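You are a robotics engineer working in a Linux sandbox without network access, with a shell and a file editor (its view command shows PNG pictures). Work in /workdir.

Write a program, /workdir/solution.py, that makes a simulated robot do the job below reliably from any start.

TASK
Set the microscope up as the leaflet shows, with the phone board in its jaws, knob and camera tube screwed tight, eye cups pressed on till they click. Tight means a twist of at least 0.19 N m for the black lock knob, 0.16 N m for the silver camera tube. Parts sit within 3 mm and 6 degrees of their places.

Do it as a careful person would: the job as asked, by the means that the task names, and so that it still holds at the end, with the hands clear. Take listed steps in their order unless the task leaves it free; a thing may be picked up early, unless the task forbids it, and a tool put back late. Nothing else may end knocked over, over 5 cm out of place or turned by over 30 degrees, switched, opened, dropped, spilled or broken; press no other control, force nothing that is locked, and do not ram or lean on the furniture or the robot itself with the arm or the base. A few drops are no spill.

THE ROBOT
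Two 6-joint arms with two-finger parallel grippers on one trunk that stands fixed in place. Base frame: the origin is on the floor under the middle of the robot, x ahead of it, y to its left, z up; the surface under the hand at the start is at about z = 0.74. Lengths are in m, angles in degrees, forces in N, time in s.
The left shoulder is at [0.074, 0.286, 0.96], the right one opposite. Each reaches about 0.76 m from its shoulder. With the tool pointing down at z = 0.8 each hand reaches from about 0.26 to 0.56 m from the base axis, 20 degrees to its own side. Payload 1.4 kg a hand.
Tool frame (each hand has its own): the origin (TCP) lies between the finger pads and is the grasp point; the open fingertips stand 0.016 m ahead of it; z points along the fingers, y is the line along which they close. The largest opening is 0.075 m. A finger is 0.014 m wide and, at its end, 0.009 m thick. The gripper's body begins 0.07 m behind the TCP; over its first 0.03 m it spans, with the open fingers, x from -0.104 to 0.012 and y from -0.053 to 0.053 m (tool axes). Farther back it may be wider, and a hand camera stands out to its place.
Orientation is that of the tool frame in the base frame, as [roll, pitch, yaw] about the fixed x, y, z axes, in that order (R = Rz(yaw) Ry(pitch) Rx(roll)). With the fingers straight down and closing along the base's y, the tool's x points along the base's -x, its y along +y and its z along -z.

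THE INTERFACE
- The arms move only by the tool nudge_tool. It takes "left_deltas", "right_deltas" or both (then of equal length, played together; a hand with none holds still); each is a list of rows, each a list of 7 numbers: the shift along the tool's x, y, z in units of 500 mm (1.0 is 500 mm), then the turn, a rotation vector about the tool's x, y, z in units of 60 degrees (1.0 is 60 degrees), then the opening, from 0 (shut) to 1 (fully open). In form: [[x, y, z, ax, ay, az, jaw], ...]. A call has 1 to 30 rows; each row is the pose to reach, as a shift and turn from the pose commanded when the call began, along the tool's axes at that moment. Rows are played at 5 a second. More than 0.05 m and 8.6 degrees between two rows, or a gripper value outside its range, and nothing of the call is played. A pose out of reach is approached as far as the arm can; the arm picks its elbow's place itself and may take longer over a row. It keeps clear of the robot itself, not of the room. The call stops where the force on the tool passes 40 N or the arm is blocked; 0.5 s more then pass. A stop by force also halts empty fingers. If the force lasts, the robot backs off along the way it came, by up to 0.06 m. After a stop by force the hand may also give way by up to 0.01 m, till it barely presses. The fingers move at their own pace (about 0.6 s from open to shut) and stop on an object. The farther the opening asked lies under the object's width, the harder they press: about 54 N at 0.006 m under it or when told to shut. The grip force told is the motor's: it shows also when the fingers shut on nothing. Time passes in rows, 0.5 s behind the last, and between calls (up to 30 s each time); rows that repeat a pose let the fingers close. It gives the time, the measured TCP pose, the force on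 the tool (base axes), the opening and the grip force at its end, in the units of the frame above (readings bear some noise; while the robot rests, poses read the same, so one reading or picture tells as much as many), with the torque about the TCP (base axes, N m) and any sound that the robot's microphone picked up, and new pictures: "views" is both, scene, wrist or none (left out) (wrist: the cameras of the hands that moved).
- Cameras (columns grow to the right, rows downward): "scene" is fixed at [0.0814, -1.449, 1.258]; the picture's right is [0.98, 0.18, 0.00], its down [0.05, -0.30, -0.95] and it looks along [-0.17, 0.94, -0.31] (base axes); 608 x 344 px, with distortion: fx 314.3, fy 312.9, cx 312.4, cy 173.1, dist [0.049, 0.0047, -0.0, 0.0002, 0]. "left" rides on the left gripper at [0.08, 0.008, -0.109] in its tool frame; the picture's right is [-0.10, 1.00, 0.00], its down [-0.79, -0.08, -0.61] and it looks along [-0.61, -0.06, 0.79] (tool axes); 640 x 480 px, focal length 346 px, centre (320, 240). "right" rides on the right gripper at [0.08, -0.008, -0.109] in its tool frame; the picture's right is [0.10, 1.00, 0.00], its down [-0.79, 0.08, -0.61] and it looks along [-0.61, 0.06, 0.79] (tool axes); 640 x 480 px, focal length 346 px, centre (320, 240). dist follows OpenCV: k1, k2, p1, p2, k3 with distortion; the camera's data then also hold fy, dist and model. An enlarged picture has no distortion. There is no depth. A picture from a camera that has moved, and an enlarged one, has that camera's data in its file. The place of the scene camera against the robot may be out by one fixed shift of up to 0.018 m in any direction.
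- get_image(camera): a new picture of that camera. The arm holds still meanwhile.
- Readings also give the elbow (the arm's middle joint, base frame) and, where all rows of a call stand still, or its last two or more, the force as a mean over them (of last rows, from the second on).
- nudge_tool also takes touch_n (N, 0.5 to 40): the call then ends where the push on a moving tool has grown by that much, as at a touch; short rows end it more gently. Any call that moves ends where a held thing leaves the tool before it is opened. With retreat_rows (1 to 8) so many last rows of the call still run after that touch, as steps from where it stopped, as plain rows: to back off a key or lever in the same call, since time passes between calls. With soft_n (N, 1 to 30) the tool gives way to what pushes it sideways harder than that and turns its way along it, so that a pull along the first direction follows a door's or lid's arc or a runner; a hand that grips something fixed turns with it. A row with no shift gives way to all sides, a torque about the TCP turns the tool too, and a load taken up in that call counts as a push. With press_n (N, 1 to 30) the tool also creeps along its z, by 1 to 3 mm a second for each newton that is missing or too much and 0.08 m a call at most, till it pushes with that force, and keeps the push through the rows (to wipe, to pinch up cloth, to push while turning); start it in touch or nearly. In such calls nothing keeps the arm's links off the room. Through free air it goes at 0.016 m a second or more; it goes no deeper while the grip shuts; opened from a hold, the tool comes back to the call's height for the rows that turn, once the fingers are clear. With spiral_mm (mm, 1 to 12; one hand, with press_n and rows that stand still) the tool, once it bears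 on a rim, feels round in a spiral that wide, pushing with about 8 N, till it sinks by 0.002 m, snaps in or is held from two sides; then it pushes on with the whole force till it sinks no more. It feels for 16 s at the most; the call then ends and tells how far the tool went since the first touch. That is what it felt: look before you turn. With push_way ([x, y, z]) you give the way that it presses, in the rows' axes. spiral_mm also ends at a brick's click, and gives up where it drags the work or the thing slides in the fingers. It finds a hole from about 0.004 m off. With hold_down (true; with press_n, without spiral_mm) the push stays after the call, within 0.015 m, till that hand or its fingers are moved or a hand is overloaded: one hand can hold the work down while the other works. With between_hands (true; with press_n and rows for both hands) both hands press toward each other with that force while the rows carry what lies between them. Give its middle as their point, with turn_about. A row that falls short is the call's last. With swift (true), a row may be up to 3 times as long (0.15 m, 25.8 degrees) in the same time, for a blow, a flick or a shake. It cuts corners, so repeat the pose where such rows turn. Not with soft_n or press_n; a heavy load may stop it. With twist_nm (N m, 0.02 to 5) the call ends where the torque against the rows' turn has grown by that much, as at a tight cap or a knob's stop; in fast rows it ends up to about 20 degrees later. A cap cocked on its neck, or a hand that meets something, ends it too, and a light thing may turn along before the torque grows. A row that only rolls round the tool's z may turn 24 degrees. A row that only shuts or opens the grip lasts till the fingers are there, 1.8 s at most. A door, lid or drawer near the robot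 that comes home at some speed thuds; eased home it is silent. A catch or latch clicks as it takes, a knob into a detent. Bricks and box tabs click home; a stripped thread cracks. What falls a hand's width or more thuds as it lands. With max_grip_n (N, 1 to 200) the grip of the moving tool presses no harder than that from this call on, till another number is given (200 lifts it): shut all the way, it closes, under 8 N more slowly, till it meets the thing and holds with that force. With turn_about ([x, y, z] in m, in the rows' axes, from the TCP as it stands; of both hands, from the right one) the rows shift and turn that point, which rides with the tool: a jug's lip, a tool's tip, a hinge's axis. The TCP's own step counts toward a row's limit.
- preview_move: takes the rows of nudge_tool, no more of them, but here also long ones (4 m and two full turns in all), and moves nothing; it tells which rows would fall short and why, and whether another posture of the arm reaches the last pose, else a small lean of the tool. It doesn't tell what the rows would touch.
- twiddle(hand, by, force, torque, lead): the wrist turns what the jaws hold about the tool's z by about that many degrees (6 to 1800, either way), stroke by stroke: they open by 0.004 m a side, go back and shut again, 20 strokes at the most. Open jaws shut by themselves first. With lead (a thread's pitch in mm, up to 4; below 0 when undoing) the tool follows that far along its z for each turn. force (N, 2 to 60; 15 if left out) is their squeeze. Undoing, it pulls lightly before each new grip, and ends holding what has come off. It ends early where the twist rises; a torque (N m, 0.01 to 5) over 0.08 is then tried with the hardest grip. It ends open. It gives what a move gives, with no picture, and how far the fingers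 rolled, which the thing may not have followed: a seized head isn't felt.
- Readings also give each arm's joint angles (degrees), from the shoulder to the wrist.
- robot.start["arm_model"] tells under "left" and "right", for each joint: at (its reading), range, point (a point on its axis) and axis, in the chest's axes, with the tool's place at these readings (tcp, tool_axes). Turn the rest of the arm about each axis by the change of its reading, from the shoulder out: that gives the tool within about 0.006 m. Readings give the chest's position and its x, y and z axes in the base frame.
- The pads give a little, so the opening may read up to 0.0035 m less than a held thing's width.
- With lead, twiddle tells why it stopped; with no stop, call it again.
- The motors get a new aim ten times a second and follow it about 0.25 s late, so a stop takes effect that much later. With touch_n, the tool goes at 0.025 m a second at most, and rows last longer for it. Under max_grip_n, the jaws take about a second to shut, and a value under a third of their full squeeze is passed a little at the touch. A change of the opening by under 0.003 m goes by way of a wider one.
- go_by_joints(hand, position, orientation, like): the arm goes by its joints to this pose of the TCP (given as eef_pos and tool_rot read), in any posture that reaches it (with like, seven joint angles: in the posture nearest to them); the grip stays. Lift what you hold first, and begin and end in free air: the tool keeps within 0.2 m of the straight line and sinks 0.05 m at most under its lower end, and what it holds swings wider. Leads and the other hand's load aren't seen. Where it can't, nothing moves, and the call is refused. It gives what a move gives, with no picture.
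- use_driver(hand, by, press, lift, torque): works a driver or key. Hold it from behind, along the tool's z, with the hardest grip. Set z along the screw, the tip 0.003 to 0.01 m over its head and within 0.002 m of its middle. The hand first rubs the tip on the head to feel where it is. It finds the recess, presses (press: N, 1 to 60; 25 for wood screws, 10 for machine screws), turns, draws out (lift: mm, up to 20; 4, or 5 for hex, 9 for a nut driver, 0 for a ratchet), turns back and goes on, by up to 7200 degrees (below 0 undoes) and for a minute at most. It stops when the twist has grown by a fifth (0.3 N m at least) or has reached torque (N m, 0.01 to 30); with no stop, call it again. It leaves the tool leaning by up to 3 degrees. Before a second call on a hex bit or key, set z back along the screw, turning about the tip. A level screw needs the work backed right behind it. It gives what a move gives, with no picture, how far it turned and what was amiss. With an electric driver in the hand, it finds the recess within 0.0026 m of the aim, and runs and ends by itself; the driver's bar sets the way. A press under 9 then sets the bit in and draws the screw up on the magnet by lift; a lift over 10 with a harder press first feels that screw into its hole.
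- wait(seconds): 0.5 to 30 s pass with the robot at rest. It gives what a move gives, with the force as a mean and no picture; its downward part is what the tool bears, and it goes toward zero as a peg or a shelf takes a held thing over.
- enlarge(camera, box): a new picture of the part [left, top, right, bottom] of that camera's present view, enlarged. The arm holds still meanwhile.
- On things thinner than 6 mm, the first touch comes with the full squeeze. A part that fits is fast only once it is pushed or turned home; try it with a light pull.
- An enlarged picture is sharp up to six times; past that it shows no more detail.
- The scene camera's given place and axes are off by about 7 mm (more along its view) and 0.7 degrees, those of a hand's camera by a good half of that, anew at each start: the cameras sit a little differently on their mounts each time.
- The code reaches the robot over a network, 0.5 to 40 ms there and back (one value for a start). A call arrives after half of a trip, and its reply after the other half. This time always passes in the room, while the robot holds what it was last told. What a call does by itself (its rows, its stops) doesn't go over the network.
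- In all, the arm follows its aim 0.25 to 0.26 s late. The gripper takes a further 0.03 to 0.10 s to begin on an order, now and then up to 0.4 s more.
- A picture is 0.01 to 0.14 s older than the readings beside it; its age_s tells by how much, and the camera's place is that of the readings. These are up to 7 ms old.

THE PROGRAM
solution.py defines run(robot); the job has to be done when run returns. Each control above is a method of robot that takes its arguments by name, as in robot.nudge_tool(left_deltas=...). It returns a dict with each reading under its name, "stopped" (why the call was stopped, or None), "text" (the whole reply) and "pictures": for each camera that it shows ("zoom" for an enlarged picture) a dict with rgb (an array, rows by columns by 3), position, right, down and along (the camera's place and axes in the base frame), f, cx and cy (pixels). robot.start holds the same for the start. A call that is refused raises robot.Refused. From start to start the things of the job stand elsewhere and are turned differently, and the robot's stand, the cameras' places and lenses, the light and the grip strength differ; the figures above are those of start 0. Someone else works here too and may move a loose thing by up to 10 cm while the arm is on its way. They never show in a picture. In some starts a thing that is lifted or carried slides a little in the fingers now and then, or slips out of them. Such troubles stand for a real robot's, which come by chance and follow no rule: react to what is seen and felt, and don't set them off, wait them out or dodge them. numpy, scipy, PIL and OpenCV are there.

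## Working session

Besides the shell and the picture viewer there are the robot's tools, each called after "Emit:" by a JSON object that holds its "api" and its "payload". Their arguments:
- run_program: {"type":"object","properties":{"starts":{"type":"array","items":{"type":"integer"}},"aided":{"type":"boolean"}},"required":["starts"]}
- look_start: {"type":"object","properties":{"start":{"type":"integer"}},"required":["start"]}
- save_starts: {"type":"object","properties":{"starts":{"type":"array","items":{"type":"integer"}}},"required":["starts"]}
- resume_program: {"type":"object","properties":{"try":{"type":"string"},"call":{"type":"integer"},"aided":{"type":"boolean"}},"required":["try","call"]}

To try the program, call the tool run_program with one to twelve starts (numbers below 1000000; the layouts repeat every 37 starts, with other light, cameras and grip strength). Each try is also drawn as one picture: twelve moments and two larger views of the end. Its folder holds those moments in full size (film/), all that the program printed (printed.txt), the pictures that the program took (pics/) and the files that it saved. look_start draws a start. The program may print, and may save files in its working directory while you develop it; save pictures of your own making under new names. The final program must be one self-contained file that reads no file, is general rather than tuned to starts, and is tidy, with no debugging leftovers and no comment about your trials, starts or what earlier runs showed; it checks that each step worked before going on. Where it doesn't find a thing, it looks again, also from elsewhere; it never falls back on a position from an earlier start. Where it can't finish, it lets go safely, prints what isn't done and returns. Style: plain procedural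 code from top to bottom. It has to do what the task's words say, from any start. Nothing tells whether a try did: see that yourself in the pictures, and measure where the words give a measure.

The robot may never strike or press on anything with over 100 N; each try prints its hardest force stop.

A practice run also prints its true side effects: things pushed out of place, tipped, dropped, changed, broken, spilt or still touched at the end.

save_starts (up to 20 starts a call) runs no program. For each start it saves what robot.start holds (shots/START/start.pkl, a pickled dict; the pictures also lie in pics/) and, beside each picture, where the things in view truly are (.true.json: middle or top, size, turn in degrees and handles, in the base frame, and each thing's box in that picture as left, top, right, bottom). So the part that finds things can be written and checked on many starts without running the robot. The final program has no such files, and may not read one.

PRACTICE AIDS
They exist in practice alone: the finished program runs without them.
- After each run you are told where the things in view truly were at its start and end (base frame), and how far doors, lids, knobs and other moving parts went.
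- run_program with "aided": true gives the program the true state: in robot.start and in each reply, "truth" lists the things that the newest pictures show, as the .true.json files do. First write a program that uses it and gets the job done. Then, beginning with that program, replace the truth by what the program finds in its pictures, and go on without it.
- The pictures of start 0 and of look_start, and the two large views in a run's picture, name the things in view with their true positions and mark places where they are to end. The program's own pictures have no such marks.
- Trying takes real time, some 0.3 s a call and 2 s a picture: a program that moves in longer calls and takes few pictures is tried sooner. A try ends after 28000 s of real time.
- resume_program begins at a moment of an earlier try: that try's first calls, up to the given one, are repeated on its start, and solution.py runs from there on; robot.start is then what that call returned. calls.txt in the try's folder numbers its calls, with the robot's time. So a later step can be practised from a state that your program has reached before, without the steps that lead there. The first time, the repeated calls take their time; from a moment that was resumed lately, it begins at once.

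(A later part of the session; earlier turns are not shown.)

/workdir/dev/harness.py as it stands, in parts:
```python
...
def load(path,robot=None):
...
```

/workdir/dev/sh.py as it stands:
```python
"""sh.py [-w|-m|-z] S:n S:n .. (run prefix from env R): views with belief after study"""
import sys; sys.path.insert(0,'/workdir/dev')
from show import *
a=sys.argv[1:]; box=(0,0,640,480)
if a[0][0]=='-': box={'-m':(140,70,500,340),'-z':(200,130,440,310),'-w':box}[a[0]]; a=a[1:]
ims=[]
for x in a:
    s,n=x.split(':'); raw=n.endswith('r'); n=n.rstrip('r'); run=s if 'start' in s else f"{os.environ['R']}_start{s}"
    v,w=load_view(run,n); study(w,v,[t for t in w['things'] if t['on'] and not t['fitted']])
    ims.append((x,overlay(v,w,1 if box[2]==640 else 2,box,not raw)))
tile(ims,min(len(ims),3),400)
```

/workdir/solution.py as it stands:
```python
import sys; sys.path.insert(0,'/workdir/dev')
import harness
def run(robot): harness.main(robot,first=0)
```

```bash
cd /workdir && cat src/50_world.py; cat dev/harness.py
```

```text
# ----------------------------------------------------------------------------------------------
# The world as believed: one Kalman filter over the arms' errors and the poses of all things
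# ----------------------------------------------------------------------------------------------

# An arm's share of the filter: joint offsets, the joints' give under weight, errors of the present posture,
# the camera's seat on its mount and the arm's seat on the trunk. Each thing has six slots, in its own axes.
OFFSET, GIVE, DRIFT, MOUNT, SEAT = (slice(k, k + 6) for k in range(0, 30, 6))
ARM_SLOTS = 30
DRIFT_SD = np.radians([0.15, 0.12, 0.12, 0.16, 0.22, 0.25])
LAG = np.array([0.33, 0.42, 0.3, 1.0, 0.8, 0.7])  # degrees by which friction makes each unloaded joint trail its aim
ARM_MEAN = np.radians(np.r_[np.zeros(6), 0, 0.05, 0.06, 0.7, 1.1, 1.0, np.zeros(12), 0, 0, 0, 0, -1, 0])
ARM_SD = np.r_[np.radians([2.2] * 6), np.radians([1e-3, 0.06, 0.06, 0.25, 0.3, 0.3]), DRIFT_SD,
               0.0023, 0.0023, 0.005, np.radians([0.3] * 3), 0.006, 0.005, 0.005, np.radians([0.3, 0.5, 1e-3])]


def spread_of(across, up, tilt, spin):
    """A covariance from standard deviations in mm and degrees, about a vertical axis."""
    return np.diag(np.r_[np.array([across, across, up]) * MM, np.radians([tilt, tilt, spin])] ** 2)


def upright_spread(shape, at, *sizes):
    """Such a covariance about a thing's middle, in the thing's own axes."""
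    to_own = adjoint(inverse(at) @ pose(None, apply(at, shape["middle"])))
    return to_own @ spread_of(*sizes) @ to_own.T


def tool_read(reading, hand):
    return pose(Rotation.from_euler("xyz", reading[hand + "_tool_rot"], degrees=True).as_matrix(), reading[hand + "_eef_pos"])


def camera_read(picture):
    u, _, v = np.linalg.svd(np.array([picture["right"], picture["down"], picture["along"]]).T)
    return pose(u @ v, picture["position"])


def new_world(robot):
    kinds = [*KINDS, *PAIRS]
    things = [{"slot": 2 * ARM_SLOTS + 6 * k, "kind": kind, "shape": shape_of(kind), "at": np.eye(4), "on": None,
               "lost": True, "fitted": False, "sunk": 0.0, "score": 0.0, "shoves": 0} for k, kind in enumerate(kinds)]
    world = {"robot": robot, "things": things, "floor": TABLE, "clicked": False, "leads": [], "dice": np.random.default_rng(0),
             "spread": np.diag(np.r_[ARM_SD, ARM_SD, np.zeros(6 * len(kinds))] ** 2)}
    for k, hand in enumerate(HANDS):
        tool = tool_read(robot.start, hand)
        q = joints_for(hand, tool)
        world[hand] = {"slot": k * ARM_SLOTS, "errors": ARM_MEAN.copy(), "read": q, "aim": q, "jaw": 1.0,
                       "width": robot.start[hand + "_width"], "load": NO_LOAD, "droop": np.zeros(6), "adrift": True, "failures": [], "lag": LAG.copy(),
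                       "mount": inverse(tool) @ camera_read(robot.start["pictures"][hand])}
    return world


def slots(owner, part=slice(0, 6)):
    return slice(owner["slot"] + part.start, owner["slot"] + part.stop)


def joint_errors(world, hand, q):
    """By how many degrees the joints truly stand beyond their readings."""
    arm = world[hand]
    errors = arm["errors"]
    return np.degrees(errors[OFFSET] + errors[DRIFT] + errors[GIVE] * weight_torques(hand, q, arm["load"]))


def true_joints(world, hand):
    return world[hand]["read"] + joint_errors(world, hand, world[hand]["read"])


def seat_of(world, hand):
    """The small motion that takes the arm from where it is built to where it truly is."""
    return shoulder_of(hand) @ from_twist(world[hand]["errors"][SEAT]) @ inverse(shoulder_of(hand))


def tool_of(world, hand):
    return seat_of(world, hand) @ forward(hand, true_joints(world, hand))


def mount_of(world, hand):
    return world[hand]["mount"] @ from_twist(world[hand]["errors"][MOUNT])


def camera_of(world, hand):
    return tool_of(world, hand) @ mount_of(world, hand)


def place_of(world, thing):
    """The pose in the base frame of a tool, or of a thing, whose own pose is kept relative to what it is on."""
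    if thing in HANDS:
        return tool_of(world, thing)
    return place_of(world, thing["on"]) @ thing["at"] if thing["on"] else thing["at"]


def motion_of(world, thing):
    """How a tool or a thing moves, in its own axes, with the filter's values."""
    motion = np.zeros((6, len(world["spread"])))
    if thing in HANDS:
        arm, back = world[thing], inverse(tool_of(world, thing))
        joints = adjoint(back @ seat_of(world, thing)) @ joint_motions(thing, true_joints(world, thing))[0]
        motion[:, slots(arm, SEAT)] = adjoint(back @ shoulder_of(thing))
        motion[:, slots(arm, OFFSET)] = motion[:, slots(arm, DRIFT)] = joints
        motion[:, slots(arm, GIVE)] = joints * weight_torques(thing, arm["read"], arm["load"])
        return motion
    if thing["on"]:
        motion = adjoint(inverse(thing["at"])) @ motion_of(world, thing["on"])
    motion[:, slots(thing)] = np.eye(6)
    return motion


def camera_motion(world, hand):
    motion = adjoint(inverse(mount_of(world, hand))) @ motion_of(world, hand)
    motion[:, slots(world[hand], MOUNT)] = np.eye(6)
    return motion


def present(world, *kinds):
    """The things whose places are known, of all kinds or of these."""
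    return [thing for thing in world["things"] if thing["kind"] in (kinds or KINDS) and not any(t["lost"] for t in stack_under(thing))]


def stack_under(thing):
    """A thing, what it is on, and so on down."""
    return [thing] + (stack_under(thing["on"]) if thing["on"] and thing["on"] not in HANDS else [])


def middle_of(world, thing):
    return apply(place_of(world, thing), thing["shape"]["middle"])


def put_thing(world, thing, at, spread, on=None):
    """Forgets what was known of a thing's pose and begins anew."""
    thing.update(at=at, on=on, lost=False)
    world["spread"][slots(thing)] = world["spread"][:, slots(thing)] = 0
    world["spread"][slots(thing), slots(thing)] = spread


def hand_over(world, thing, on):
    """From now on a thing rides on this hand or thing, or on none, from where it is believed to be."""
    place, motion = place_of(world, thing), motion_of(world, thing)
    thing.update(on=on, at=inverse(place_of(world, on)) @ place if on else place)
    if on:
        motion -= adjoint(inverse(thing["at"])) @ motion_of(world, on)
    world["spread"][slots(thing)] = motion @ world["spread"]
    world["spread"][:, slots(thing)] = world["spread"] @ motion.T


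def suppose(world, thing, at, spread):
    """Takes in that a thing must be near this pose, as far as the spread, in the pose's axes, says."""
    motion = np.zeros((6, len(world["spread"])))
    motion[:, slots(thing)] = np.eye(6)
    before = world["spread"][slots(thing), slots(thing)]
    learn(world, motion, np.linalg.inv(spread), before @ np.linalg.solve(before + spread, to_twist(inverse(thing["at"]) @ at)))


def loosen(world, thing, *sizes):
    """Admits that a thing may have moved by so much."""
    spread = upright_spread(thing["shape"], place_of(world, thing), *sizes)
    world["spread"][slots(thing), slots(thing)] += spread


def note_joints(world, hand, q):
    """Takes over a new reading; the errors of the old posture fade with the distance gone."""
    arm = world[hand]
    gone = np.abs(q - arm["read"])
    kept = np.exp(-gone.max() / 90) * (1 - 0.25 * np.minimum(gone, 1))
    drift = slots(arm, DRIFT)
    arm["read"] = q
    arm["errors"][DRIFT] *= kept
    world["spread"][drift] *= kept[:, None]
    world["spread"][:, drift] *= kept
    world["spread"][drift, drift] += np.diag((1 - kept ** 2) * DRIFT_SD ** 2)


def learn(world, motion, information, moved):
    """The filter's step for a measured small motion, which already allows for what was known before."""
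    spread = world["spread"]
    link = spread @ motion.T
    before = motion @ link
    change = link @ np.linalg.solve(before + np.eye(6) * 1e-12, moved)
    spread -= link @ np.linalg.solve(np.eye(6) + information @ before, information) @ link.T
    world["spread"] = (spread + spread.T) / 2
    for hand in HANDS:
        world[hand]["errors"] += change[slots(world[hand], slice(0, ARM_SLOTS))]
    for thing in world["things"]:
        thing["at"] = thing["at"] @ from_twist(change[slots(thing)])


def scene_of(world, view, things):
    """These things, then the hand that took the picture and the robot's trunk, in the axes of the camera."""
    back, tool = inverse(view["camera"]), inverse(mount_of(world, view["hand"]))
    return [(thing["shape"], back @ place_of(world, thing)) for thing in things] + \
        [(fingers_at(round(view["width"] / MM * 10)), tool), (palm_shape(), tool), (trunk_shape(), back)]


def in_sight(view, shape, at):
    """The radius in pixels at which a thing shows, or 0."""
    middle = apply(at, shape["middle"])
    size = view["f"] * shape["radius"] / max(middle[2], 0.02)
    return size * (middle[2] > 0.02 and in_frame(view, project(view, middle), -size))


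def study(world, view, first=(), others=True):
    """Fits the things in a picture one by one and learns from each; gives the fits by the things' slots."""
    hand, fits = view["hand"], {}
    view["camera"] = camera_of(world, hand)
    things = [t for t in present(world) if in_sight(view, t["shape"], inverse(view["camera"]) @ place_of(world, t))]
    distance = [norm(middle_of(world, t) - view["camera"][:3, 3]) for t in things]
    wanted = [k for k, t in enumerate(things) if t in first]
    rest = [k for k in np.argsort(distance) if others and k not in wanted and distance[k] < 0.5 and
            things[k]["kind"] in LANDMARKS and things[k]["on"] not in HANDS]
    for k in sorted(wanted + rest[:5], key=lambda k: -things[k]["shape"]["radius"]):
        thing, scene = things[k], scene_of(world, view, things)
        motion = motion_of(world, thing) - adjoint(inverse(scene[k][1])) @ camera_motion(world, hand)
        fit = fits[thing["slot"]] = match(view, scene, k, motion @ world["spread"] @ motion.T + np.eye(6) * 1e-12)
        if believable(fit) and (k in wanted or fit["surprise"] < 3.5):
            learn(world, motion, fit["information"], fit["moved"])
            view["camera"] = camera_of(world, hand)
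    return fits


def believable(fit):
    return fit is not None and fit["fit"] > 0.45 and fit["surprise"] < 6 and fit["length"] > 50


def study_fingers(world, view):
    """The fingers in a picture tell where its camera sits on the hand."""
    hand = view["hand"]
    view["camera"] = camera_of(world, hand)
    scene = scene_of(world, view, [])
    motion = np.zeros((6, len(world["spread"])))
    motion[:, slots(world[hand], MOUNT)] = -adjoint(inverse(scene[0][1]))
    fit = match(view, scene, 0, motion @ world["spread"] @ motion.T, 400)
    if believable(fit):
        learn(world, motion, fit["information"], fit["moved"])
    return fit
"""dev harness: execs src, logs to log.txt, saves states. CONFIG comes from solution.py"""
import sys, traceback, copy
sys.path.insert(0,'/workdir/dev')
import lib
from lib import *
G=lib.__dict__
class Wrap:
    def __init__(s,r,n=0): s.r=r; s.n=n; s.start=r.start; s.Refused=r.Refused; s.last=None; s.truth={}; s.rec=[]
    def __getattr__(s,k):
        f=getattr(s.r,k)
        def g(**kw):
            s.n+=1
            try: r=f(**kw)
            except s.r.Refused as e: say('REFUSED',k,str(e)[:200]); raise
            s.last=r
            for t in r.get('truth') or []: s.truth[t['name'],len([1 for u in r['truth'][:r['truth'].index(t)] if u['name']==t['name']])]=t
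            if r.get('stopped'): say('STOPPED',r['stopped'][:90])
            far=[l for l in r['text'].split('\n') if 'out of reach' in l]
            if far: say('SHORT',far[0][40:200])
            snd=[l for l in r['text'].split('\n') if 'sound' in l.lower() or 'heard' in l.lower()]
            if snd: say('SOUND',snd)
            return r
        return g
R=None; T0=time.time()
def say(*a):
    with open('log.txt','a') as f: print(f"[{R.n if R else 0} {time.time()-T0:.0f}s]",*a,file=f)
def f1(v,k=1): return ' '.join(f'{x*k:.1f}' for x in np.ravel(v))
def f2(v,k=1): return ' '.join(f'{x*k:.2f}' for x in np.ravel(v))
def tw(t): return f1(t[:3],1e3)+' | '+f1(np.degrees(t[3:]))
def strip(w):
    w=dict(w); w['robot']=None; return w
def dump(w,name): pickle.dump((R.n if R else 0,strip(w)),open(name+'.pkl','wb'))
def load(path,robot=None):
    if os.path.basename(path)[0]=='v':
        import show
        v,w=show.load_view(path.split('/')[-2],os.path.basename(path)[1:-4]); n=v['n']
        study(w,v,[t for t in w['things'] if t['on'] and not t['fitted']])
    else: n,w=pickle.load(open(path,'rb'))
    w['robot']=robot; w.setdefault('clicked',False); w.setdefault('leads',[]); [(t.setdefault('score',1),t.setdefault('shoves',0)) for t in w['things']]; w.setdefault('dice',np.random.default_rng(0))
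    for t in w['things']: t['shape']=shape_of(t['kind'])
    for h in HANDS:
        w[h]['adrift']=w[h]['adrift'] or np.abs(w[h]['read']-PARK).max()<5
        if np.ndim(w[h]['load'])==0: w[h].update(load=(w[h]['load'],0,0,0),droop=np.zeros(6))
    return n,w
def wrap(name,after=None,before=None):
    f=G[name]
    def g(*a,**k):
        if before: before(*a,**k)
        r=f(*a,**k)
        if after: after(r,*a,**k)
        return r
    G[name]=g
def truth_err(w,t):
    T=[u for u in (R.last.get('truth') or []) if NAME.get(u['name'])==t['kind']]
    if not T: return ''
    d=min((middle_of(w,t)-u['centre'] for u in T),key=norm)
    return ' err '+f1(d,1e3)
def hooks():
    def b_study(w,v,first=(),others=True):
        if others and 'n' not in v:
            v['n']=R.n; ww=strip(w); ww['things']=None
            pickle.dump((dict(v,tones=None),copy.deepcopy([dict(t,shape=None,on=(t['on']['slot'] if isinstance(t['on'],dict) else t['on'])) for t in w['things']]),ww),open(f'v{R.n}.pkl','wb'))
    def a_study(fits,w,v,first=(),others=True):
        if not others and not len(first)==1 or 'n' not in v: return
        by={t['slot']:t for t in w['things']}
        say(' look',' ; '.join((by[s]['kind']+(' None' if f is None else f" {f['fit']:.2f}/{f['surprise']:.1f}"+(f" [{tw(f['moved'])}]{truth_err(w,by[s])}" if by[s] in first and (not by[s]['fitted'] and by[s]['kind']!='base') else truth_err(w,by[s]) if by[s]['kind']=='base' else ''))) for s,f in fits.items() if by[s] in first))
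    wrap('study',a_study,b_study)
    def a_play(r,w,h,aims,**o):
        R.rec.append((R.n,h,np.array(aims),w[h]['read'],w[h]['load'],r[h+'_force'],r[h+'_wrist_torque'],w[h]['width']))
        if np.abs(w[h]['read']-aims[-1]).max()>6 and not r['stopped']: say('FAR',f1(aims[-1]-w[h]['read']),r['stopped'])
    wrap('play',a_play)
    wrap('match',lambda r,v,sc,i,*a:i==0 and 'n' not in v and len(sc)>20 and 'paints' not in v and say(' grip',r and (f2(r['fit']),'slid',f1(r['slid']))))
    wrap('height_over',lambda r,*a:say(' h',f1(r,1e3)))
    wrap('line_up',lambda r,w,h,*a:say(' line_up miss',f2(r[1],1e3)))
    def a_follow(r,w,h,tools,*a,**k):
        if len(tools)>5 and angle_of(inverse(tools[0])@tools[4])>25 and not r['stopped']: return
        say(' follow',f1(norm(tools[-1][:3,3]-tools[0][:3,3]),1e3),'off(world)',f1(tool_of(w,h)[:3,3]-tools[-1][:3,3],1e3),'ang',f1(angle_of(inverse(tools[-1])@tool_of(w,h))),'F',f1(r[h+'_force']))
    wrap('follow',a_follow)
    wrap('trim',lambda r,w,h,t:say(' trim',f1(tool_of(w,h)[:3,3]-t[:3,3],1e3)))
    wrap('next_move',lambda r,w,t,g,*a,**k:say('MOVE',t['kind'],r and (r['hand'],round(r['price'],2),'goal' if any(r['station'] is x for x in g) else f1(r['station']['at'][:2,3],1e3)+' rest %d'%angle_between(r['station']['at'][:3,2],UP),'tilt',round(float(angle_between(r['tool'][:3,2],-UP))),f1(reading_for(w,r['hand'],r['tool'])))))
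    wrap('set_jaws',lambda r,w,h,*a,**k:sys._getframe(2).f_code.co_name!='screw_home' and say(' jaws',f1(w[h]['width'],1e3),f1(r[h+'_gripper_force'])))
    wrap('settle',lambda r,w,t,*a:say('FOUND',t['kind'],f1(middle_of(w,t),1e3),'tilt',round(float(angle_between(t['at'][:3,2],UP)))))
    wrap('twist_on',lambda r,*a:say(' twist',f2(r)))
    wrap('best_stroke',lambda r,w,*a:say('STROKE',r[0],len(r[1]),'tilt',round(float(angle_between(r[1][0][:3,2],-UP)))))
    wrap('put_aside',None,lambda w,t,*a:say('PUT ASIDE',t['kind'])); wrap('best_shove',lambda r,w,t,n:say('SHOVE',t['kind'],r and (r[0],f1(r[2],1e3)))); wrap('change_seats',lambda r,*a:say('SWAP',r)); wrap('release',None,lambda *a:say('RELEASE'))
    wrap('guesses_for',lambda r,w,v,k,reg,care:care>1 and say(' guesses',k,care,len(v),' '.join(f'{s:.2f}{"*" if g is None else ""}/{angle_between(f[:3,2],UP):.0f}' for s,g,f in sorted(r,key=lambda g:-g[0])[:5])))
    wrap('find_again',None,lambda w,t:say('FIND AGAIN',t['kind']))
    def b_search(w,views,kinds,*a,**k):
        if kinds is PARTS or len(kinds)==1 and kinds[0] in PARTS: pickle.dump(([{k:v[k] for k in('rgb','camera','f','centre','size','hand','width','q')} for v in views],strip(w)),open(f'search{R.n}.pkl','wb'))
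    wrap('search',None,b_search)
    G['print']=lambda *a:say('PRINT',*a)
def main(robot,state=None,first=0,last=99,extra=None,skip=()):
    global R
    R=Wrap(robot); hooks()
    try:
        if state: R.n,w=load(state,R)
        else:
            w=new_world(R)
            try: G['survey'](w)
            except Trouble as e: say('FAILED survey',e); print('FAILED survey',e); w['floor']=TABLE; [t.update(lost=False,at=shift(2,2,0)) for t in w['things'] if t['lost'] and t['kind'] in PARTS]
            dump(w,'s0'); say('STATE s0 missing',[t['kind'] for t in w['things'] if t['lost']])
        for i,step in list(enumerate(STEPS))[first:last]:
            if i in skip: continue
            need={'board':'jaw','arm':'sleeve','knob':'arm'}.get(step[0],step[1])
            if need!='base' and not all(t['fitted'] for t in w['things'] if t['kind']==need): continue
            try: G['do_step'](w,*step); dump(w,f's{i+1}'); say(f'STATE s{i+1} after',step[0])
            except Exception as e:
                dump(w,f'f{i}'); say('FAILED',step[0],repr(e) if isinstance(e,Trouble) else traceback.format_exc()); print('FAILED',step[0],repr(e)[:80])
                w['floor']=TABLE
                for t in w['things']:
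                    if t['lost'] and t['kind']==step[0]: t.update(lost=False,on=None,at=shift(2,2,0))
                try: G['set_free'](w)
                except Exception: say(traceback.format_exc())
                dump(w,f's{i+1}'); say(f'STATE s{i+1} after failed',step[0])
        try: [G['travel'](w,h,PARK) for h in HANDS]
        except Trouble: pass
        if extra: extra(w)
    except Exception:
        say(traceback.format_exc()); print(traceback.format_exc()[-120:])
    pickle.dump(R.rec,open('rec.pkl','wb')); pickle.dump(R.truth,open('truth.pkl','wb'))
```

```bash
cd /workdir && cat dev/lg.py | head -20; python dev/lg.py 042_start4 60 330 | cut -c1-210 | grep -v "^\S* \S*  follow\| h \|line_up\| jaws" | head -150
```

```text
"""lg.py RUN [from_call] [to_call] : compact log"""
import sys,re
L=open(f'/workdir/runs/{sys.argv[1]}/log.txt').read().split('\n'); a=int(sys.argv[2]) if len(sys.argv)>2 else 0; b=int(sys.argv[3]) if len(sys.argv)>3 else 1e9
out=[];last=None;n=0
for l in L:
    m=re.match(r'\[(\d+) (\d+)s\] +(.*)',l)
    if m: n=int(m[1]); t=m[3].replace('np.float64','').replace("'",'')
    if not a<=n<=b: continue
    if not m: out.append(l[:200]); continue
    k=t.split(' ')[0]
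    if k in('twist','h','trim','line_up','jaws','grip') and out: 
        out[-1]+=(' '+t.split(' ',1)[1] if k==last and k in('twist','h') else ' | '+t)
    else: out.append(f'{n} {t[:200]}')
    last=k
print('\n'.join(out))
61 look 
63 look 
65 look 
65 guesses lamp 3 3 0.59/89 0.50*/89 0.42*/85 0.31/88 0.28/88
65 FOUND lamp 498.6 34.7 749.0 tilt 89
65 look lamp 0.62/0.7 [1.4 1.3 1.6 | 0.2 -1.3 -0.5] err -2.7 7.8 -0.1
65 look lamp 0.67/1.0 [-0.1 -0.0 -0.6 | -0.3 0.6 -0.0] err -2.2 7.6 -0.2
65 look lamp 0.65/1.4 [-0.5 -0.6 -1.8 | 0.2 0.5 0.5] err -1.4 7.7 -0.4
67 look 
69 look 
71 look 
71 guesses jaw 3 3 0.44/179 0.41*/179 0.23/163 0.23/84 0.20/89
71 FOUND jaw 202.4 161.4 753.5 tilt 179
71 look jaw 0.63/0.4 [0.7 -0.3 -0.1 | -0.5 0.5 0.6] err -5.0 3.6 0.6
71 look jaw None
71 look jaw 0.54/1.1 [0.3 0.7 -0.1 | 0.4 -0.6 0.3] err -4.9 3.4 0.6
76 look 
78 look 
80 look 
80 guesses lamp 3 3 0.53/91 0.47*/91 0.41*/87 0.34/92 0.33/92
80 FOUND lamp 580.2 -32.1 749.0 tilt 91
80 look lamp 0.59/0.7 [0.9 2.4 1.4 | 2.2 -0.6 0.4] err 2.0 9.3 -0.2
80 look lamp 0.61/0.8 [0.2 -0.2 -0.2 | -0.3 -0.2 0.3] err 2.1 9.4 -0.2
80 look lamp 0.63/1.0 [1.4 -1.3 -0.7 | -0.0 0.0 -0.1] err 2.0 9.8 -0.4
80 STATE s0 missing []
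80 MOVE plate (right, (2.29), 275.9 -323.0 rest 0, tilt, 0, -18.6 17.5 145.1 19.8 89.2 72.8)
82 look plate 0.89/0.7 [-0.2 0.7 0.3 | -0.0 -0.1 0.2] err 4.5 2.7 -0.2
85 follow 30.0 off(world) -3.0 1.0 -0.9 ang 0.8 F -0.2 -0.2 -3.5 | grip (0.83, slid, 2.2)
86 look plate 0.83/0.8 [0.5 -0.1 0.2 | -0.0 0.1 0.1] err 5.0 3.1 0.5
86 MOVE plate (right, (0.31), goal, tilt, 0, 36.1 38.9 100.6 42.2 88.1 -55.9) | grip (0.90, slid, 0.8)
96 follow 15.0 off(world) -2.7 -2.0 -3.3 ang 1.0 F -1.0 -0.6 -3.0 | grip (0.90, slid, 1.1)
106 follow 45.0 off(world) -2.3 -1.8 -1.4 ang 0.8 F -1.1 -0.2 -1.1
107 look plate 0.89/1.1 [0.4 -0.3 1.4 | 0.4 0.4 0.2] err 1.9 5.7 1.3
107 STATE s1 after plate
107 MOVE jaw (left, (1.97), 513.0 141.9 rest 0, tilt, 23, 22.3 49.0 83.6 28.4 104.0 39.4)
112 look jaw 0.73/0.4 [-0.2 0.3 -0.0 | 0.0 0.1 0.2] err -2.8 9.7 0.5
116 follow 30.0 off(world) -3.2 1.0 -3.4 ang 0.9 F -0.7 0.0 -2.0 | grip (0.77, slid, 1.9)
117 look jaw 0.74/0.6 [0.0 -0.0 -0.0 | -0.2 -0.4 -0.1] err -3.1 9.8 0.4
117 MOVE jaw (left, (0.49), goal, tilt, 24, 54.6 61.1 54.3 42.2 75.2 -31.7) | grip (0.79, slid, 0.8)
129 follow 45.0 off(world) -1.4 1.1 -3.1 ang 0.8 F 5.1 -5.5 -0.2
130 look jaw 0.75/0.9 [0.3 0.1 -0.7 | -0.3 -1.5 0.2] err 3.0 5.8 -0.7
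130 MOVE jaw (right, (17.0), 203.3 161.5 rest 179, tilt, 7, 69.2 60.7 61.6 57.7 95.0 72.1)
136 look jaw None
136 PRINT Trying again: the jaw is not where it was.
136 FIND AGAIN jaw
141 look 
143 look 
145 look 
145 guesses jaw 3 3 0.55/179 0.47*/179 0.26/163 0.22/85 0.22/4
145 FOUND jaw 203.3 161.0 753.5 tilt 179
145 look jaw 0.66/0.4 [-1.6 -0.4 0.0 | 0.1 -0.1 0.6] err -6.1 3.4 0.5
145 look jaw None
145 look jaw 0.59/1.2 [1.8 0.3 -0.3 | 0.0 0.3 -0.5] err -5.3 3.2 0.4
145 MOVE jaw (right, (16.98), 202.6 161.2 rest 179, tilt, 8, 69.5 59.9 63.4 55.9 95.6 71.2)
150 look jaw None
150 PRINT Trying again: the jaw is not where it was.
150 FIND AGAIN jaw
155 look 
157 look 
159 look 
159 guesses jaw 3 3 0.52/178 0.44*/178 0.24/92 0.24/164 0.21/50
159 FOUND jaw 203.1 161.1 753.5 tilt 178
159 look jaw 0.63/0.5 [-1.7 -0.7 -0.0 | -0.3 0.6 0.5] err -6.2 3.7 0.5
159 look jaw None
159 look jaw 0.56/1.2 [1.9 0.8 -0.4 | 0.3 0.2 -0.3] err -5.4 3.3 0.5
159 MOVE jaw (right, (16.96), 202.8 161.5 rest 178, tilt, 6, 69.0 60.9 61.4 57.7 94.1 71.3)
164 look jaw None
164 PRINT Trying again: the jaw is not where it was.
164 FIND AGAIN jaw
169 look 
171 look 
173 look 
173 guesses jaw 3 3 0.53/175 0.42*/179 0.24/164 0.20/85 0.20/51
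173 FOUND jaw 203.0 161.2 753.5 tilt 175
173 look jaw 0.61/0.9 [-1.7 -0.2 -0.0 | -0.1 2.1 0.4] err -6.1 3.4 0.6
173 look jaw None
173 look jaw 0.58/1.0 [1.4 0.4 -0.3 | 0.4 -0.0 -0.1] err -5.6 3.3 0.6
173 MOVE jaw (right, (16.9), 203.0 161.4 rest 177, tilt, 5, 68.5 61.4 60.6 58.4 92.9 70.9)
178 look jaw None
178 PRINT Trying again: the jaw is not where it was.
178 FIND AGAIN jaw
183 look 
185 look 
187 look 
187 guesses jaw 3 3 0.54/178 0.46*/178 0.26/48 0.23*/69 0.23/86
187 FOUND jaw 203.4 161.3 753.5 tilt 178
187 look jaw 0.57/0.6 [-1.1 -0.7 -0.1 | -0.4 -1.3 -0.0] err -5.8 3.9 0.6
187 look jaw None
187 look jaw 0.74/1.3 [1.9 0.9 -0.3 | 0.5 0.5 -0.1] err -5.0 3.5 0.5
187 MOVE jaw (right, (16.9), 203.6 161.6 rest 177, tilt, 5, 68.5 61.5 60.5 58.4 92.8 70.4)
193 look jaw None
193 PRINT Trying again: the jaw is not where it was.
193 FIND AGAIN jaw
198 look 
200 look 
202 look 
202 guesses jaw 3 3 0.56/177 0.47*/177 0.26/48 0.23/18 0.19/91
202 FOUND jaw 203.3 161.4 753.5 tilt 177
202 look jaw 0.57/1.0 [-1.5 -0.7 -0.1 | -0.9 1.9 1.0] err -5.6 4.0 0.6
202 look jaw None
202 look jaw 0.78/1.9 [1.7 0.9 -0.2 | 1.1 -0.1 -0.8] err -5.0 3.6 0.5
202 MOVE jaw (right, (17.06), 203.2 161.9 rest 178, tilt, 7, 69.1 61.6 60.1 58.9 94.7 71.3)
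208 look jaw None
208 PRINT Trying again: the jaw is not where it was.
208 FIND AGAIN jaw
213 look 
215 look 
217 look 
217 guesses jaw 3 3 0.58/177 0.49*/177 0.25/50 0.21/86 0.18*/86
217 FOUND jaw 203.2 161.5 753.5 tilt 177
217 look jaw 0.53/0.9 [-1.3 -0.4 -0.1 | -1.3 -1.6 0.3] err -6.2 3.7 0.6
217 look jaw None
217 look jaw 0.74/2.4 [2.0 0.8 -0.3 | 1.5 1.4 -0.4] err -5.3 3.4 0.5
217 MOVE jaw (right, (17.03), 203.4 161.7 rest 176, tilt, 5, 68.5 62.8 58.0 60.7 92.8 70.4)
223 look jaw None
223 PRINT Trying again: the jaw is not where it was.
223 FIND AGAIN jaw
228 look 
230 look 
232 look 
232 guesses jaw 3 3 0.57/177 0.49*/178 0.26/49 0.23/88 0.21/18
232 FOUND jaw 203.2 161.4 753.5 tilt 177
232 look jaw 0.56/0.6 [-1.1 -0.7 -0.2 | -1.0 0.1 0.9] err -5.7 3.9 0.6
232 look jaw None
232 look jaw 0.78/1.8 [1.6 0.8 -0.2 | 1.1 0.5 -0.6] err -5.1 3.6 0.6
232 MOVE jaw (right, (17.01), 203.3 161.9 rest 177, tilt, 6, 68.9 62.0 59.4 59.4 93.9 70.9)
238 look jaw None
238 FAILED jaw Trouble(the jaw is not where it was)
238 STATE s2 after failed jaw
238 MOVE lamp (right, (2.95), 538.9 18.5 rest 89, tilt, 37, 40.4 57.4 74.6 23.0 115.0 39.5)
240 look lamp 0.59/0.3 [0.0 -0.1 -0.4 | -0.0 0.0 0.0] err -0.7 8.9 -0.2
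245 follow 30.0 off(world) -1.2 -0.7 -3.9 ang 0.6 F -0.6 -0.6 -3.4 | grip (0.56, slid, 3.4) | grip (0.60, slid, 3.5)
246 look lamp 0.56/0.9 [0.3 -0.1 0.3 | 0.1 -0.6 0.1] err -1.6 8.1 0.3
246 MOVE lamp (right, (0.37), goal, tilt, 52, -13.4 36.6 132.8 29.8 38.5 66.9) | grip (0.58, slid, 1.2) | grip (0.60, slid, 1.5)
255 follow 45.0 off(world) -0.9 0.5 -0.3 ang 0.3 F -1.0 0.1 -2.9
256 look lamp 0.51/1.1 [0.4 0.5 -0.6 | 1.6 -0.1 -0.6] err 2.6 4.8 0.6
256 MOVE lamp (right, (20.75), 598.2 8.0 rest 90, tilt, 39, 20.6 68.1 53.7 29.8 62.4 -40.2)
259 look lamp 0.59/0.7 [0.2 0.9 -0.7 | -0.0 -0.1 -0.0] err 1.3 10.7 0.4
263 follow 30.0 off(world) -1.5 -0.7 -4.1 ang 0.6 F -0.9 -1.3 -2.7 | grip (0.66, slid, 2.5)
264 look lamp 0.62/1.7 [1.8 0.3 -0.4 | 0.8 -1.6 -0.6] err 1.1 9.0 0.2
264 MOVE lamp (right, (12.9), 453.2 137.6 rest 90, tilt, 39, 51.1 49.9 85.5 9.3 102.3 16.0) | grip (0.59, slid, 5.5) | grip (0.60, slid, 5.5)
266 look lamp 0.59/1.3 [2.5 0.3 -0.7 | 0.4 -0.2 0.4] err -2.9 7.9 0.2
269 follow 45.0 off(world) -0.0 -1.5 -2.7 ang 0.4 F 3.9 3.8 -2.6
270 look lamp 0.54/1.1 [-0.1 1.0 -1.5 | 0.2 -0.6 0.6] err -2.5 8.7 -0.3
270 MOVE lamp (left, (9.62), 455.8 137.4 rest 89, tilt, 45, 40.3 32.9 117.6 7.7 129.9 61.7)
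275 look lamp 0.61/0.7 [0.2 1.8 -0.2 | 1.1 0.1 -0.0] err -1.7 7.9 -0.4
278 follow 30.0 off(world) -3.6 3.2 -3.3 ang 1.1 F -0.2 0.2 -3.4 | grip (0.62, slid, 3.1)
279 look lamp 0.62/0.6 [0.3 0.0 -0.6 | 0.1 -0.2 -0.1] err -3.8 8.5 0.4
279 MOVE lamp (left, (5.43), 449.3 258.3 rest 0, tilt, 45, 27.8 62.6 71.4 69.4 127.5 -53.8) | grip (0.63, slid, 0.5)
287 follow 45.0 off(world) -1.7 0.8 -1.3 ang 0.5 F -4.9 4.0 1.4
```

```bash
cd /workdir && R=042 python dev/sh.py 4:136 4:150 && python dev/lg.py 042_start4 287 340 | cut -c1-230; cat src/40_fit.py | sed -n 95,218p
```

```text
287 follow 45.0 off(world) -1.7 0.8 -1.3 ang 0.5 F -4.9 4.0 1.4
288 look lamp 0.35/1.9 [-1.2 0.8 -0.3 | -0.2 -2.4 -0.9] err -5.1 10.6 5.9
290 look lamp 0.58/1.8 [-1.4 4.4 -5.2 | 4.6 0.8 -0.5] err -6.0 9.1 -0.8
290 MOVE lamp (left, (0.49), 445.3 256.4 rest 4, tilt, 3, 6.4 43.5 89.3 42.6 88.5 5.7)
292 look lamp 0.59/2.3 [-2.7 -0.5 0.2 | 0.4 0.4 -0.5] err -5.6 8.8 -0.6
293 follow 37.0 off(world) 2.1 0.5 -0.6 ang 0.4 F -0.1 1.1 1.6 | trim -1.9 0.5 0.5 | jaws 16.8 52.1
296 follow 41.0 off(world) -1.3 1.9 -7.8 ang 0.7 F -1.4 0.4 -5.1 | grip (0.49, slid, 1.5) | grip (0.48, slid, 1.5)
297 look lamp 0.47/1.0 [-0.1 0.3 -0.3 | 0.0 -0.1 0.2] err -5.6 8.7 0.9
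297 MOVE lamp (left, (0.08), goal, tilt, 7, 53.6 41.3 87.4 45.2 93.8 53.9)
298 FAR 7.2 1.7 0.7 -15.5 -25.7 11.7 None
300 STOPPED stopped in row 7 (left hand): the arm was blocked; the commanded pose is now the measured 
302 FAR 6.0 2.9 -0.1 -15.0 -26.5 9.5 None
302 PRINT Trying again: the arm found no free way.
302 MOVE lamp (left, (5.19), goal, tilt, 7, 53.5 41.4 87.4 45.1 93.9 53.8)
304 STOPPED stopped in row 7 (left hand): the arm was blocked; the commanded pose is now the measured  | grip (0.42, slid, 1.2) | grip (0.39, slid, 4.1)
307 look base 0.05/0.5 err 22.3 60.3 0.1
307 PRINT Trying again: the base is not where it was.
307 FIND AGAIN base
312 look base 0.04/2.2 err 22.3 60.3 0.1
314 look base 0.08/1.9 err 22.3 60.3 0.1
316 look base 0.05/1.7 err 22.2 60.3 0.1
316 PRINT Trying again: the base was not found.
316 FIND AGAIN base
318 look base 0.05/1.8 err 22.2 60.3 0.1
320 look base 0.05/0.6 err 22.2 60.3 0.1
322 look base 0.07/1.3 err 22.2 60.3 0.1
322 FAILED lamp Trouble(the base was not found)
322 RELEASE
322 PUT ASIDE lamp
322 MOVE lamp (left, (5.5), 450.5 257.5 rest 0, tilt, 7, 10.3 37.7 97.8 41.9 82.3 -80.2) | grip (0.28, slid, 6.6) | grip (0.37, slid, 7.1)
327 look tray 0.03/1.2 [1.5 -0.3 0.5 | 0.0 -0.2 -0.2]
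327 Traceback (most recent call last):
  File "/workdir/dev/harness.py", line 106, in main
    try: G['do_step'](w,*step); dump(w,f's{i+1}'); say(f'STATE s{i+1} after',step[0])
         ~~~~~~~~~~~~^^^^^^^^^
  File "/workdir/src/90_run.py", line 56, in do_step
    fit_one(world, parts, free_seats(world, kind, host_kind, poses), depth * MM)
    ~~~~~~~^^^^^^^^^^^^^^^^^^^^^^^^^^^^^^^^^^^^^^^^^^^^^^^^^^^^^^^^^^^^^^^^^^^^^
  File "/workdir/src/85_work.py", line 541, in fit_one
    find_again(world, thing)
    ~~~~~~~~~~^^^^^^^^^^^^^^
  File "/workdir/dev/harness.py", line 49, in g
    r=f(*a,**k)
  File "/workdir/src/85_work.py", line 140, in find_again
    raise Trouble(f"the {thing['kind']} was not found")
lib.Trouble: the base was not found

During handling of the above exception, another exception occurred:

Traceback (most recent call last):
  File "/workdir/dev/harness.py", line 112, in main
    try: G['set_free'](w)
         ~~~~~~~~~~~~~^^^
  File "/workdir/src/90_run.py", line 68, in set_free
    release(world, thing)
    ~~~~~~~^^^^^^^^^^^^^^
  File "/workdir/dev/harness.py", line 49, in g
    r=f(*a,**k)
  File "/workdir/src/85_work.py", line 346, in release
    if not put_aside(world, thing, np.zeros((1, 3)), 0):
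           ~~~~~~~~~^^^^^^^^^^^^^^^^^^^^^^^^^^^^^^^^^^^
  File "/workdir/dev/harness.py", line 49, in g
    r=f(*a,**k)
  File "/workdir/src/85_work.py", line 337, in put_aside
    carry_out(world, thing, move)
    ~~~~~~~~~^^^^^^^^^^^^^^^^^^^^
  File "/workdir/src/85_work.py", line 489, in carry_out
    elif lower_into(world, thing, move):
         ~~~~~~~~~~^^^^^^^^^^^^^^^^^^^^
  File "/workdir/src/85_work.py", line 280, in lower_into
    raise Trouble(f"the {stack[-1]['kind']} is not where it was")
lib.Trouble: the tray is not where it was

327 STATE s4 after failed lamp
327 FAILED column Traceback (most recent call last):
  File "/workdir/dev/harness.py", line 106, in main
    try: G['do_step'](w,*step); dump(w,f's{i+1}'); say(f'STATE s{i+1} after',step[0])
         ~~~~~~~~~~~~^^^^^^^^^
  File "/workdir/src/90_run.py", line 54, in do_step
    clear_ahead(world)
    ~~~~~~~~~~~^^^^^^^
  File "/workdir/src/90_run.py", line 34, in clear_ahead
    base = middle_of(world, present(world, "base")[0])
                            ~~~~~~~~~~~~~~~~~~~~~~^^^
IndexError: list index out of range

327 RELEASE
327 PUT ASIDE lamp
327 MOVE lamp None | grip (0.61, slid, 13.3)
329 look lamp 0.63/1.2 [-0.0 3.1 -8.0 | 5.3 0.0 0.1] err -5.0 9.3 -0.6
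330 follow 23.0 off(world) 1.9 -0.9 -1.0 ang 0.6 F 0.3 0.9 1.1 | jaws 28.7 0.0
332 follow 45.0 off(world) -4.4 0.4 -3.6 ang 1.3 F -0.8 0.6 -2.0
333 look lamp 0.19/0.9 [0.2 -0.9 0.2 | -0.6 0.8 -1.7] err -22.4 9.1 31.9
333 STATE s5 after failed column

                                   for v in cast(scene, rays_of(view, probes).reshape(-1, 3)))
    clear = depth[0] > local[:, 2] - 0.0006
    seam = (paint[1] == paint[2]) & ((normal[1] * normal[2]).sum(1) > 0.93) & \
        (np.abs(np.minimum(depth[1], 9) - np.minimum(depth[2], 9)) < 0.004)
    hidden = ((owner != index) & (depth < local[:, 2] - 0.002))[1:].any(0)
    if shape["paints"][0] == PAINT["hand"]:
        hidden |= (owner[1] == owner[2]) | (apply(inverse(at), local)[:, 2] < -0.045)
    else:
        hidden |= (paint[1:] == PAINT["hand"]).any(0) & np.isin(paint[1:3], (PAINT["black"], PAINT["hand"])).all(0)
    keep = clear & ~seam & ~hidden & (owner[1:3] == index).any(0)
    if keep.sum() < 6:
        return None
    tones = tones_of(PALETTE)
    return {"points": apply(inverse(at), local[keep]), "pixels": pixels[keep], "across": across[keep],
            "change": (tones[paint[2]] - tones[paint[1]])[keep], "edges": edges[keep], "part": part[keep],
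            "border": (owner[1] != owner[2])[keep], "length": keep.sum() * gap,
            "shown": keep.sum() / (keep | (hidden & ~seam)).sum() * in_frame(view, project(view, points), 0).mean()}


def edge_strength(slopes, change):
    """How well slopes of colour across an edge agree with the change that is due there."""
    due = norm(change)[:, None]
    along = (slopes * unit(change)[:, None]).sum(-1)
    size = norm(slopes)
    return np.where(due > 45, np.maximum(along, 0) * np.clip(along / (size + 1e-6), 0, 1), size)


def find_edges(view, line, reach):
    """For each outline point, the three best edges within reach across it: their offsets and their worth."""
    steps = np.arange(-reach - 2, reach + 3.0)
    along = line["across"][:, ::-1] * [1, -1]
    spots = line["pixels"][:, None] + steps[:, None] * line["across"][:, None]
    profile = sum(sample(view["tones"], spots + k * along[:, None]) for k in (-1.5, 0, 1.5)) / 3
    strength = edge_strength((profile[:, 2:] - profile[:, :-2]) / 2, line["change"])
    before, peak, after = strength[:, :-2], strength[:, 1:-1], strength[:, 2:]
    offsets = steps[2:-2] + 0.5 * (after - before) / np.maximum(2 * peak - before - after, 1e-6)
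    enough = np.maximum(0.06 * norm(line["change"]), 2.5)[:, None]
    worth = np.where((peak > before) & (peak >= after) & (peak > 0.9) & in_frame(view, spots[:, 2:-2], 1),
                     peak ** 2 / (peak ** 2 + enough ** 2), 0)
    best = np.argsort(-worth, 1)[:, :3]
    return np.clip(np.take_along_axis(offsets, best, 1), -99, 99), np.take_along_axis(worth, best, 1)


def find_shift(view, line, reach, doubt):
    """The shift of the whole outline that meets the most edges, told in the form of find_edges."""
    step = max(2, int(reach / 12))
    slopes = cv2.GaussianBlur(view["tones"], (0, 0), 0.6 * step)
    right, down = (cv2.Sobel(slopes, -1, *order, scale=step / 8) for order in ((1, 0), (0, 1)))
    grid = np.arange(-(reach // step), reach // step + 1) * step
    shifts = np.stack(np.meshgrid(grid, grid), -1).reshape(-1, 2)
    few = slice(None, None, len(line["pixels"]) // 120 + 1)
    spots, across, change = line["pixels"][few, None] + shifts, line["across"][few, None], line["change"][few]
    strength = edge_strength(sample(right, spots) * across[..., :1] + sample(down, spots) * across[..., 1:], change)
    enough = np.maximum(0.1 * norm(change), 3)[:, None]
    met = np.where(in_frame(view, spots), strength / (strength + enough), 0.15)
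    score = np.average(met, 0, sureness(change)) - 0.01 * (norm(shifts) / doubt) ** 2
    return (line["across"] @ shifts[score.argmax()])[:, None], np.ones((len(line["pixels"]), 1))


def sureness(change):
    """Edges between two colours are sure to show; those between faces of one colour may not."""
    return np.clip(norm(change) / 90, 0.3, 1)


def edge_slopes(view, line, at):
    """How the outline's points move across their edges for a small motion of the thing in its own axes."""
    local = apply(at, line["points"])
    pull = np.c_[line["across"], -(line["across"] * local[:, :2]).sum(1) / local[:, 2]] * view["f"] / local[:, 2:]
    own = pull @ at[:3, :3]
    return np.c_[own, np.cross(line["points"], own)]


def edge_misses(view, line, at, found, scale):
    """Each outline point's miss in pixels to the edge that suits it best, and the weight of that pair."""
    moved = ((project(view, apply(at, line["points"])) - line["pixels"]) * line["across"]).sum(1)
    misses = found[0] - moved[:, None]
    weights = found[1] / (1 + (misses / scale) ** 2) ** 2
    pick = weights.argmax(1)[:, None]
    return np.take_along_axis(misses, pick, 1)[:, 0], np.take_along_axis(weights, pick, 1)[:, 0]


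def match(view, scene, index, spread, most=200):
    """Fits one member of the scene, whose pose is known to within spread, to the picture's edges."""
    shape, start = scene[index]
    scene, at, prior = list(scene), start, np.linalg.inv(spread)
    line = outline(view, scene, index, most // 2)
    if line is None:
        return None
    slopes = edge_slopes(view, line, at)
    doubt = np.sqrt(np.percentile(((slopes @ spread) * slopes).sum(1), 80))
    grain = np.hypot(0.7, 0.00025 * view["f"] / max(apply(at, shape["middle"])[2], 0.05))
    stages = [(0, 6)] * int(doubt > 2.5 * grain) + [(18, 8)] * int(doubt > 10 * grain) + \
        [(8, 4)] * int(doubt > 1.5 * grain) + [(4, 2), (2.5, 1.2)]
    for reach, scale in stages:
        found = find_edges(view, line, round(reach * grain)) if reach else \
            find_shift(view, line, int(min(3 * doubt, 130)), doubt)
        for _ in range(4):
            miss, weight = edge_misses(view, line, at, found, scale * grain)
            slopes = edge_slopes(view, line, at)
            trust = weight * min(1, 70 / len(miss)) / (0.6 * scale * grain) ** 2
            information, pull = slopes.T @ (slopes * trust[:, None]), slopes.T @ (trust * miss)
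            step = np.linalg.solve(information + prior, pull - prior @ to_twist(inverse(start) @ at))
            at = at @ from_twist(step)
        scene[index] = shape, at
        line = outline(view, scene, index, most)
        if line is None:
            return None
    weight = edge_misses(view, line, at, find_edges(view, line, round(2.5 * grain)), 2 * grain)[1]
    moved = to_twist(inverse(start) @ at)
    softer = np.linalg.inv(np.eye(6) + information @ model_spread(shape, at))
    tempered = np.linalg.solve(softer @ information + prior, softer @ (information + prior) @ moved)
    slid = norm(project(view, apply(at, line["points"])) - project(view, apply(start, line["points"]))).mean()
    return {"at": at, "information": softer @ information, "moved": tempered, "surprise": np.sqrt(tempered @ prior @ tempered),
            "fit": np.average(weight, weights=sureness(line["change"])), "shown": line["shown"],
            "length": line["length"], "slid": slid}


def model_spread(shape, at):
    """How far a fit is out because the shape is not quite the thing's; its distance, told by its size, is out most."""
    middle = apply(at, shape["middle"])
    spread = np.diag([0.0001 ** 2] * 3 + [(0.00025 / shape["radius"]) ** 2] * 3)
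    spread[:3, :3] += np.outer(middle, middle) * (0.0004 / shape["radius"]) ** 2
    to_own = adjoint(inverse(at) @ pose(None, middle))
    return to_own @ spread @ to_own.T
```

View /workdir/tmp/a.png

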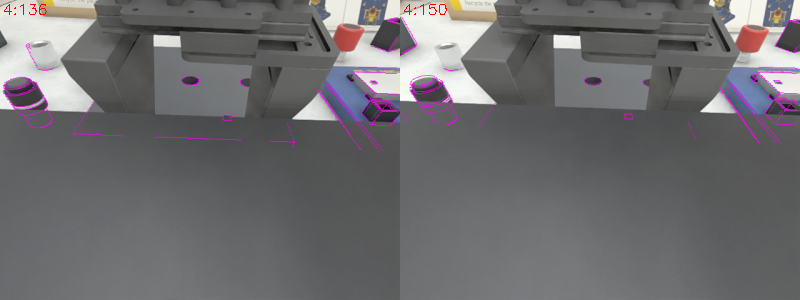

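```bash
cd /workdir && cat dev/sh.py; ls runs/042_start4/pics | sed -n 1,200p | tr '\n' ' ' | cut -c1-1500; grep -n "" runs/042_start4/calls.txt | sed -n 128,140p | cut -c1-250
```

```text
"""sh.py [-w|-m|-z] S:n S:n .. (run prefix from env R): views with belief after study"""
import sys; sys.path.insert(0,'/workdir/dev')
from show import *
a=sys.argv[1:]; box=(0,0,640,480)
if a[0][0]=='-': box={'-m':(140,70,500,340),'-z':(200,130,440,310),'-w':box}[a[0]]; a=a[1:]
ims=[]
for x in a:
    s,n=x.split(':'); raw=n.endswith('r'); n=n.rstrip('r'); run=s if 'start' in s else f"{os.environ['R']}_start{s}"
    v,w=load_view(run,n); study(w,v,[t for t in w['things'] if t['on'] and not t['fitted']])
    ims.append((x,overlay(v,w,1 if box[2]==640 else 2,box,not raw)))
tile(ims,min(len(ims),3),400)
000_left.json 000_left.png 000_right.json 000_right.png 000_scene.json 000_scene.png 006_left.json 006_left.png 009_left.json 009_left.png 011_left.json 011_left.png 014_left.json 014_left.png 016_left.json 016_left.png 019_left.json 019_left.png 021_left.json 021_left.png 024_left.json 024_left.png 029_right.json 029_right.png 032_right.json 032_right.png 035_right.json 035_right.png 037_right.json 037_right.png 040_right.json 040_right.png 043_right.json 043_right.png 045_right.json 045_right.png 048_right.json 048_right.png 052_right.json 052_right.png 055_right.json 055_right.png 057_right.json 057_right.png 064_left.json 064_left.png 067_left.json 067_left.png 069_left.json 069_left.png 072_left.json 072_left.png 074_left.json 074_left.png 077_left.json 077_left.png 079_left.json 079_left.png 082_left.json 082_left.png 084_left.json 084_left.png 087_left.json 087_left.png 089_left.json 089_left.png 092_left.json 092_left.png 098_right.json 098_right.png 101_right.json 101_right.png 103_right.json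 103_right.png 106_right.json 106_right.png 110_right.json 110_right.png 114_right.json 114_right.png 123_right.json 123_right.png 134_right.json 134_right.png 140_left.json 140_left.png 145_left.json 145_left.png 147_left.json 147_left.png 159_left.json 159_left.png 166_right.json 166_right.png 172_left.json 172_left.png 174_left.json 174_left.png 176_left.json 176_left.png 182_right.json 182_right.png 188_left.json 188_left.png 190_left.json 190_left.png 192_left.json 192_left.
128:128 355.6 s nudge_tool
129:129 358.2 s nudge_tool
130:130 359.2 s nudge_tool
131:131 387.5 s nudge_tool
132:132 390.5 s nudge_tool
133:133 391.6 s go_by_joints
134:134 398.2 s nudge_tool
135:135 401.1 s nudge_tool
136:136 402.1 s nudge_tool
137:137 409.5 s nudge_tool
138:138 412.2 s nudge_tool
139:139 413.4 s go_by_joints
140:140 418.4 s nudge_tool
```

```bash
cd /workdir && python -c "
from PIL import Image
import json
a=[Image.open(f'runs/042_start4/pics/{n}.png').convert('RGB') for n in ('166_right','134_right')]
im=Image.new('RGB',(1280,480)); [im.paste(x,(640*i,0)) for i,x in enumerate(a)]; im.resize((960,360)).save('tmp/a.png')
print(json.load(open('runs/042_start4/pics/166_right.json')))
"
```

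```text
{'position': [0.1094, 0.1523, 0.9134], 'right': [-0.0453, 0.9982, -0.0397], 'down': [0.7414, 0.0602, 0.6683], 'along': [0.6695, 0.0008, -0.7428], 'f': 346.0, 'cx': 320.0, 'cy': 240.0, 'age_s': 0.037}
```

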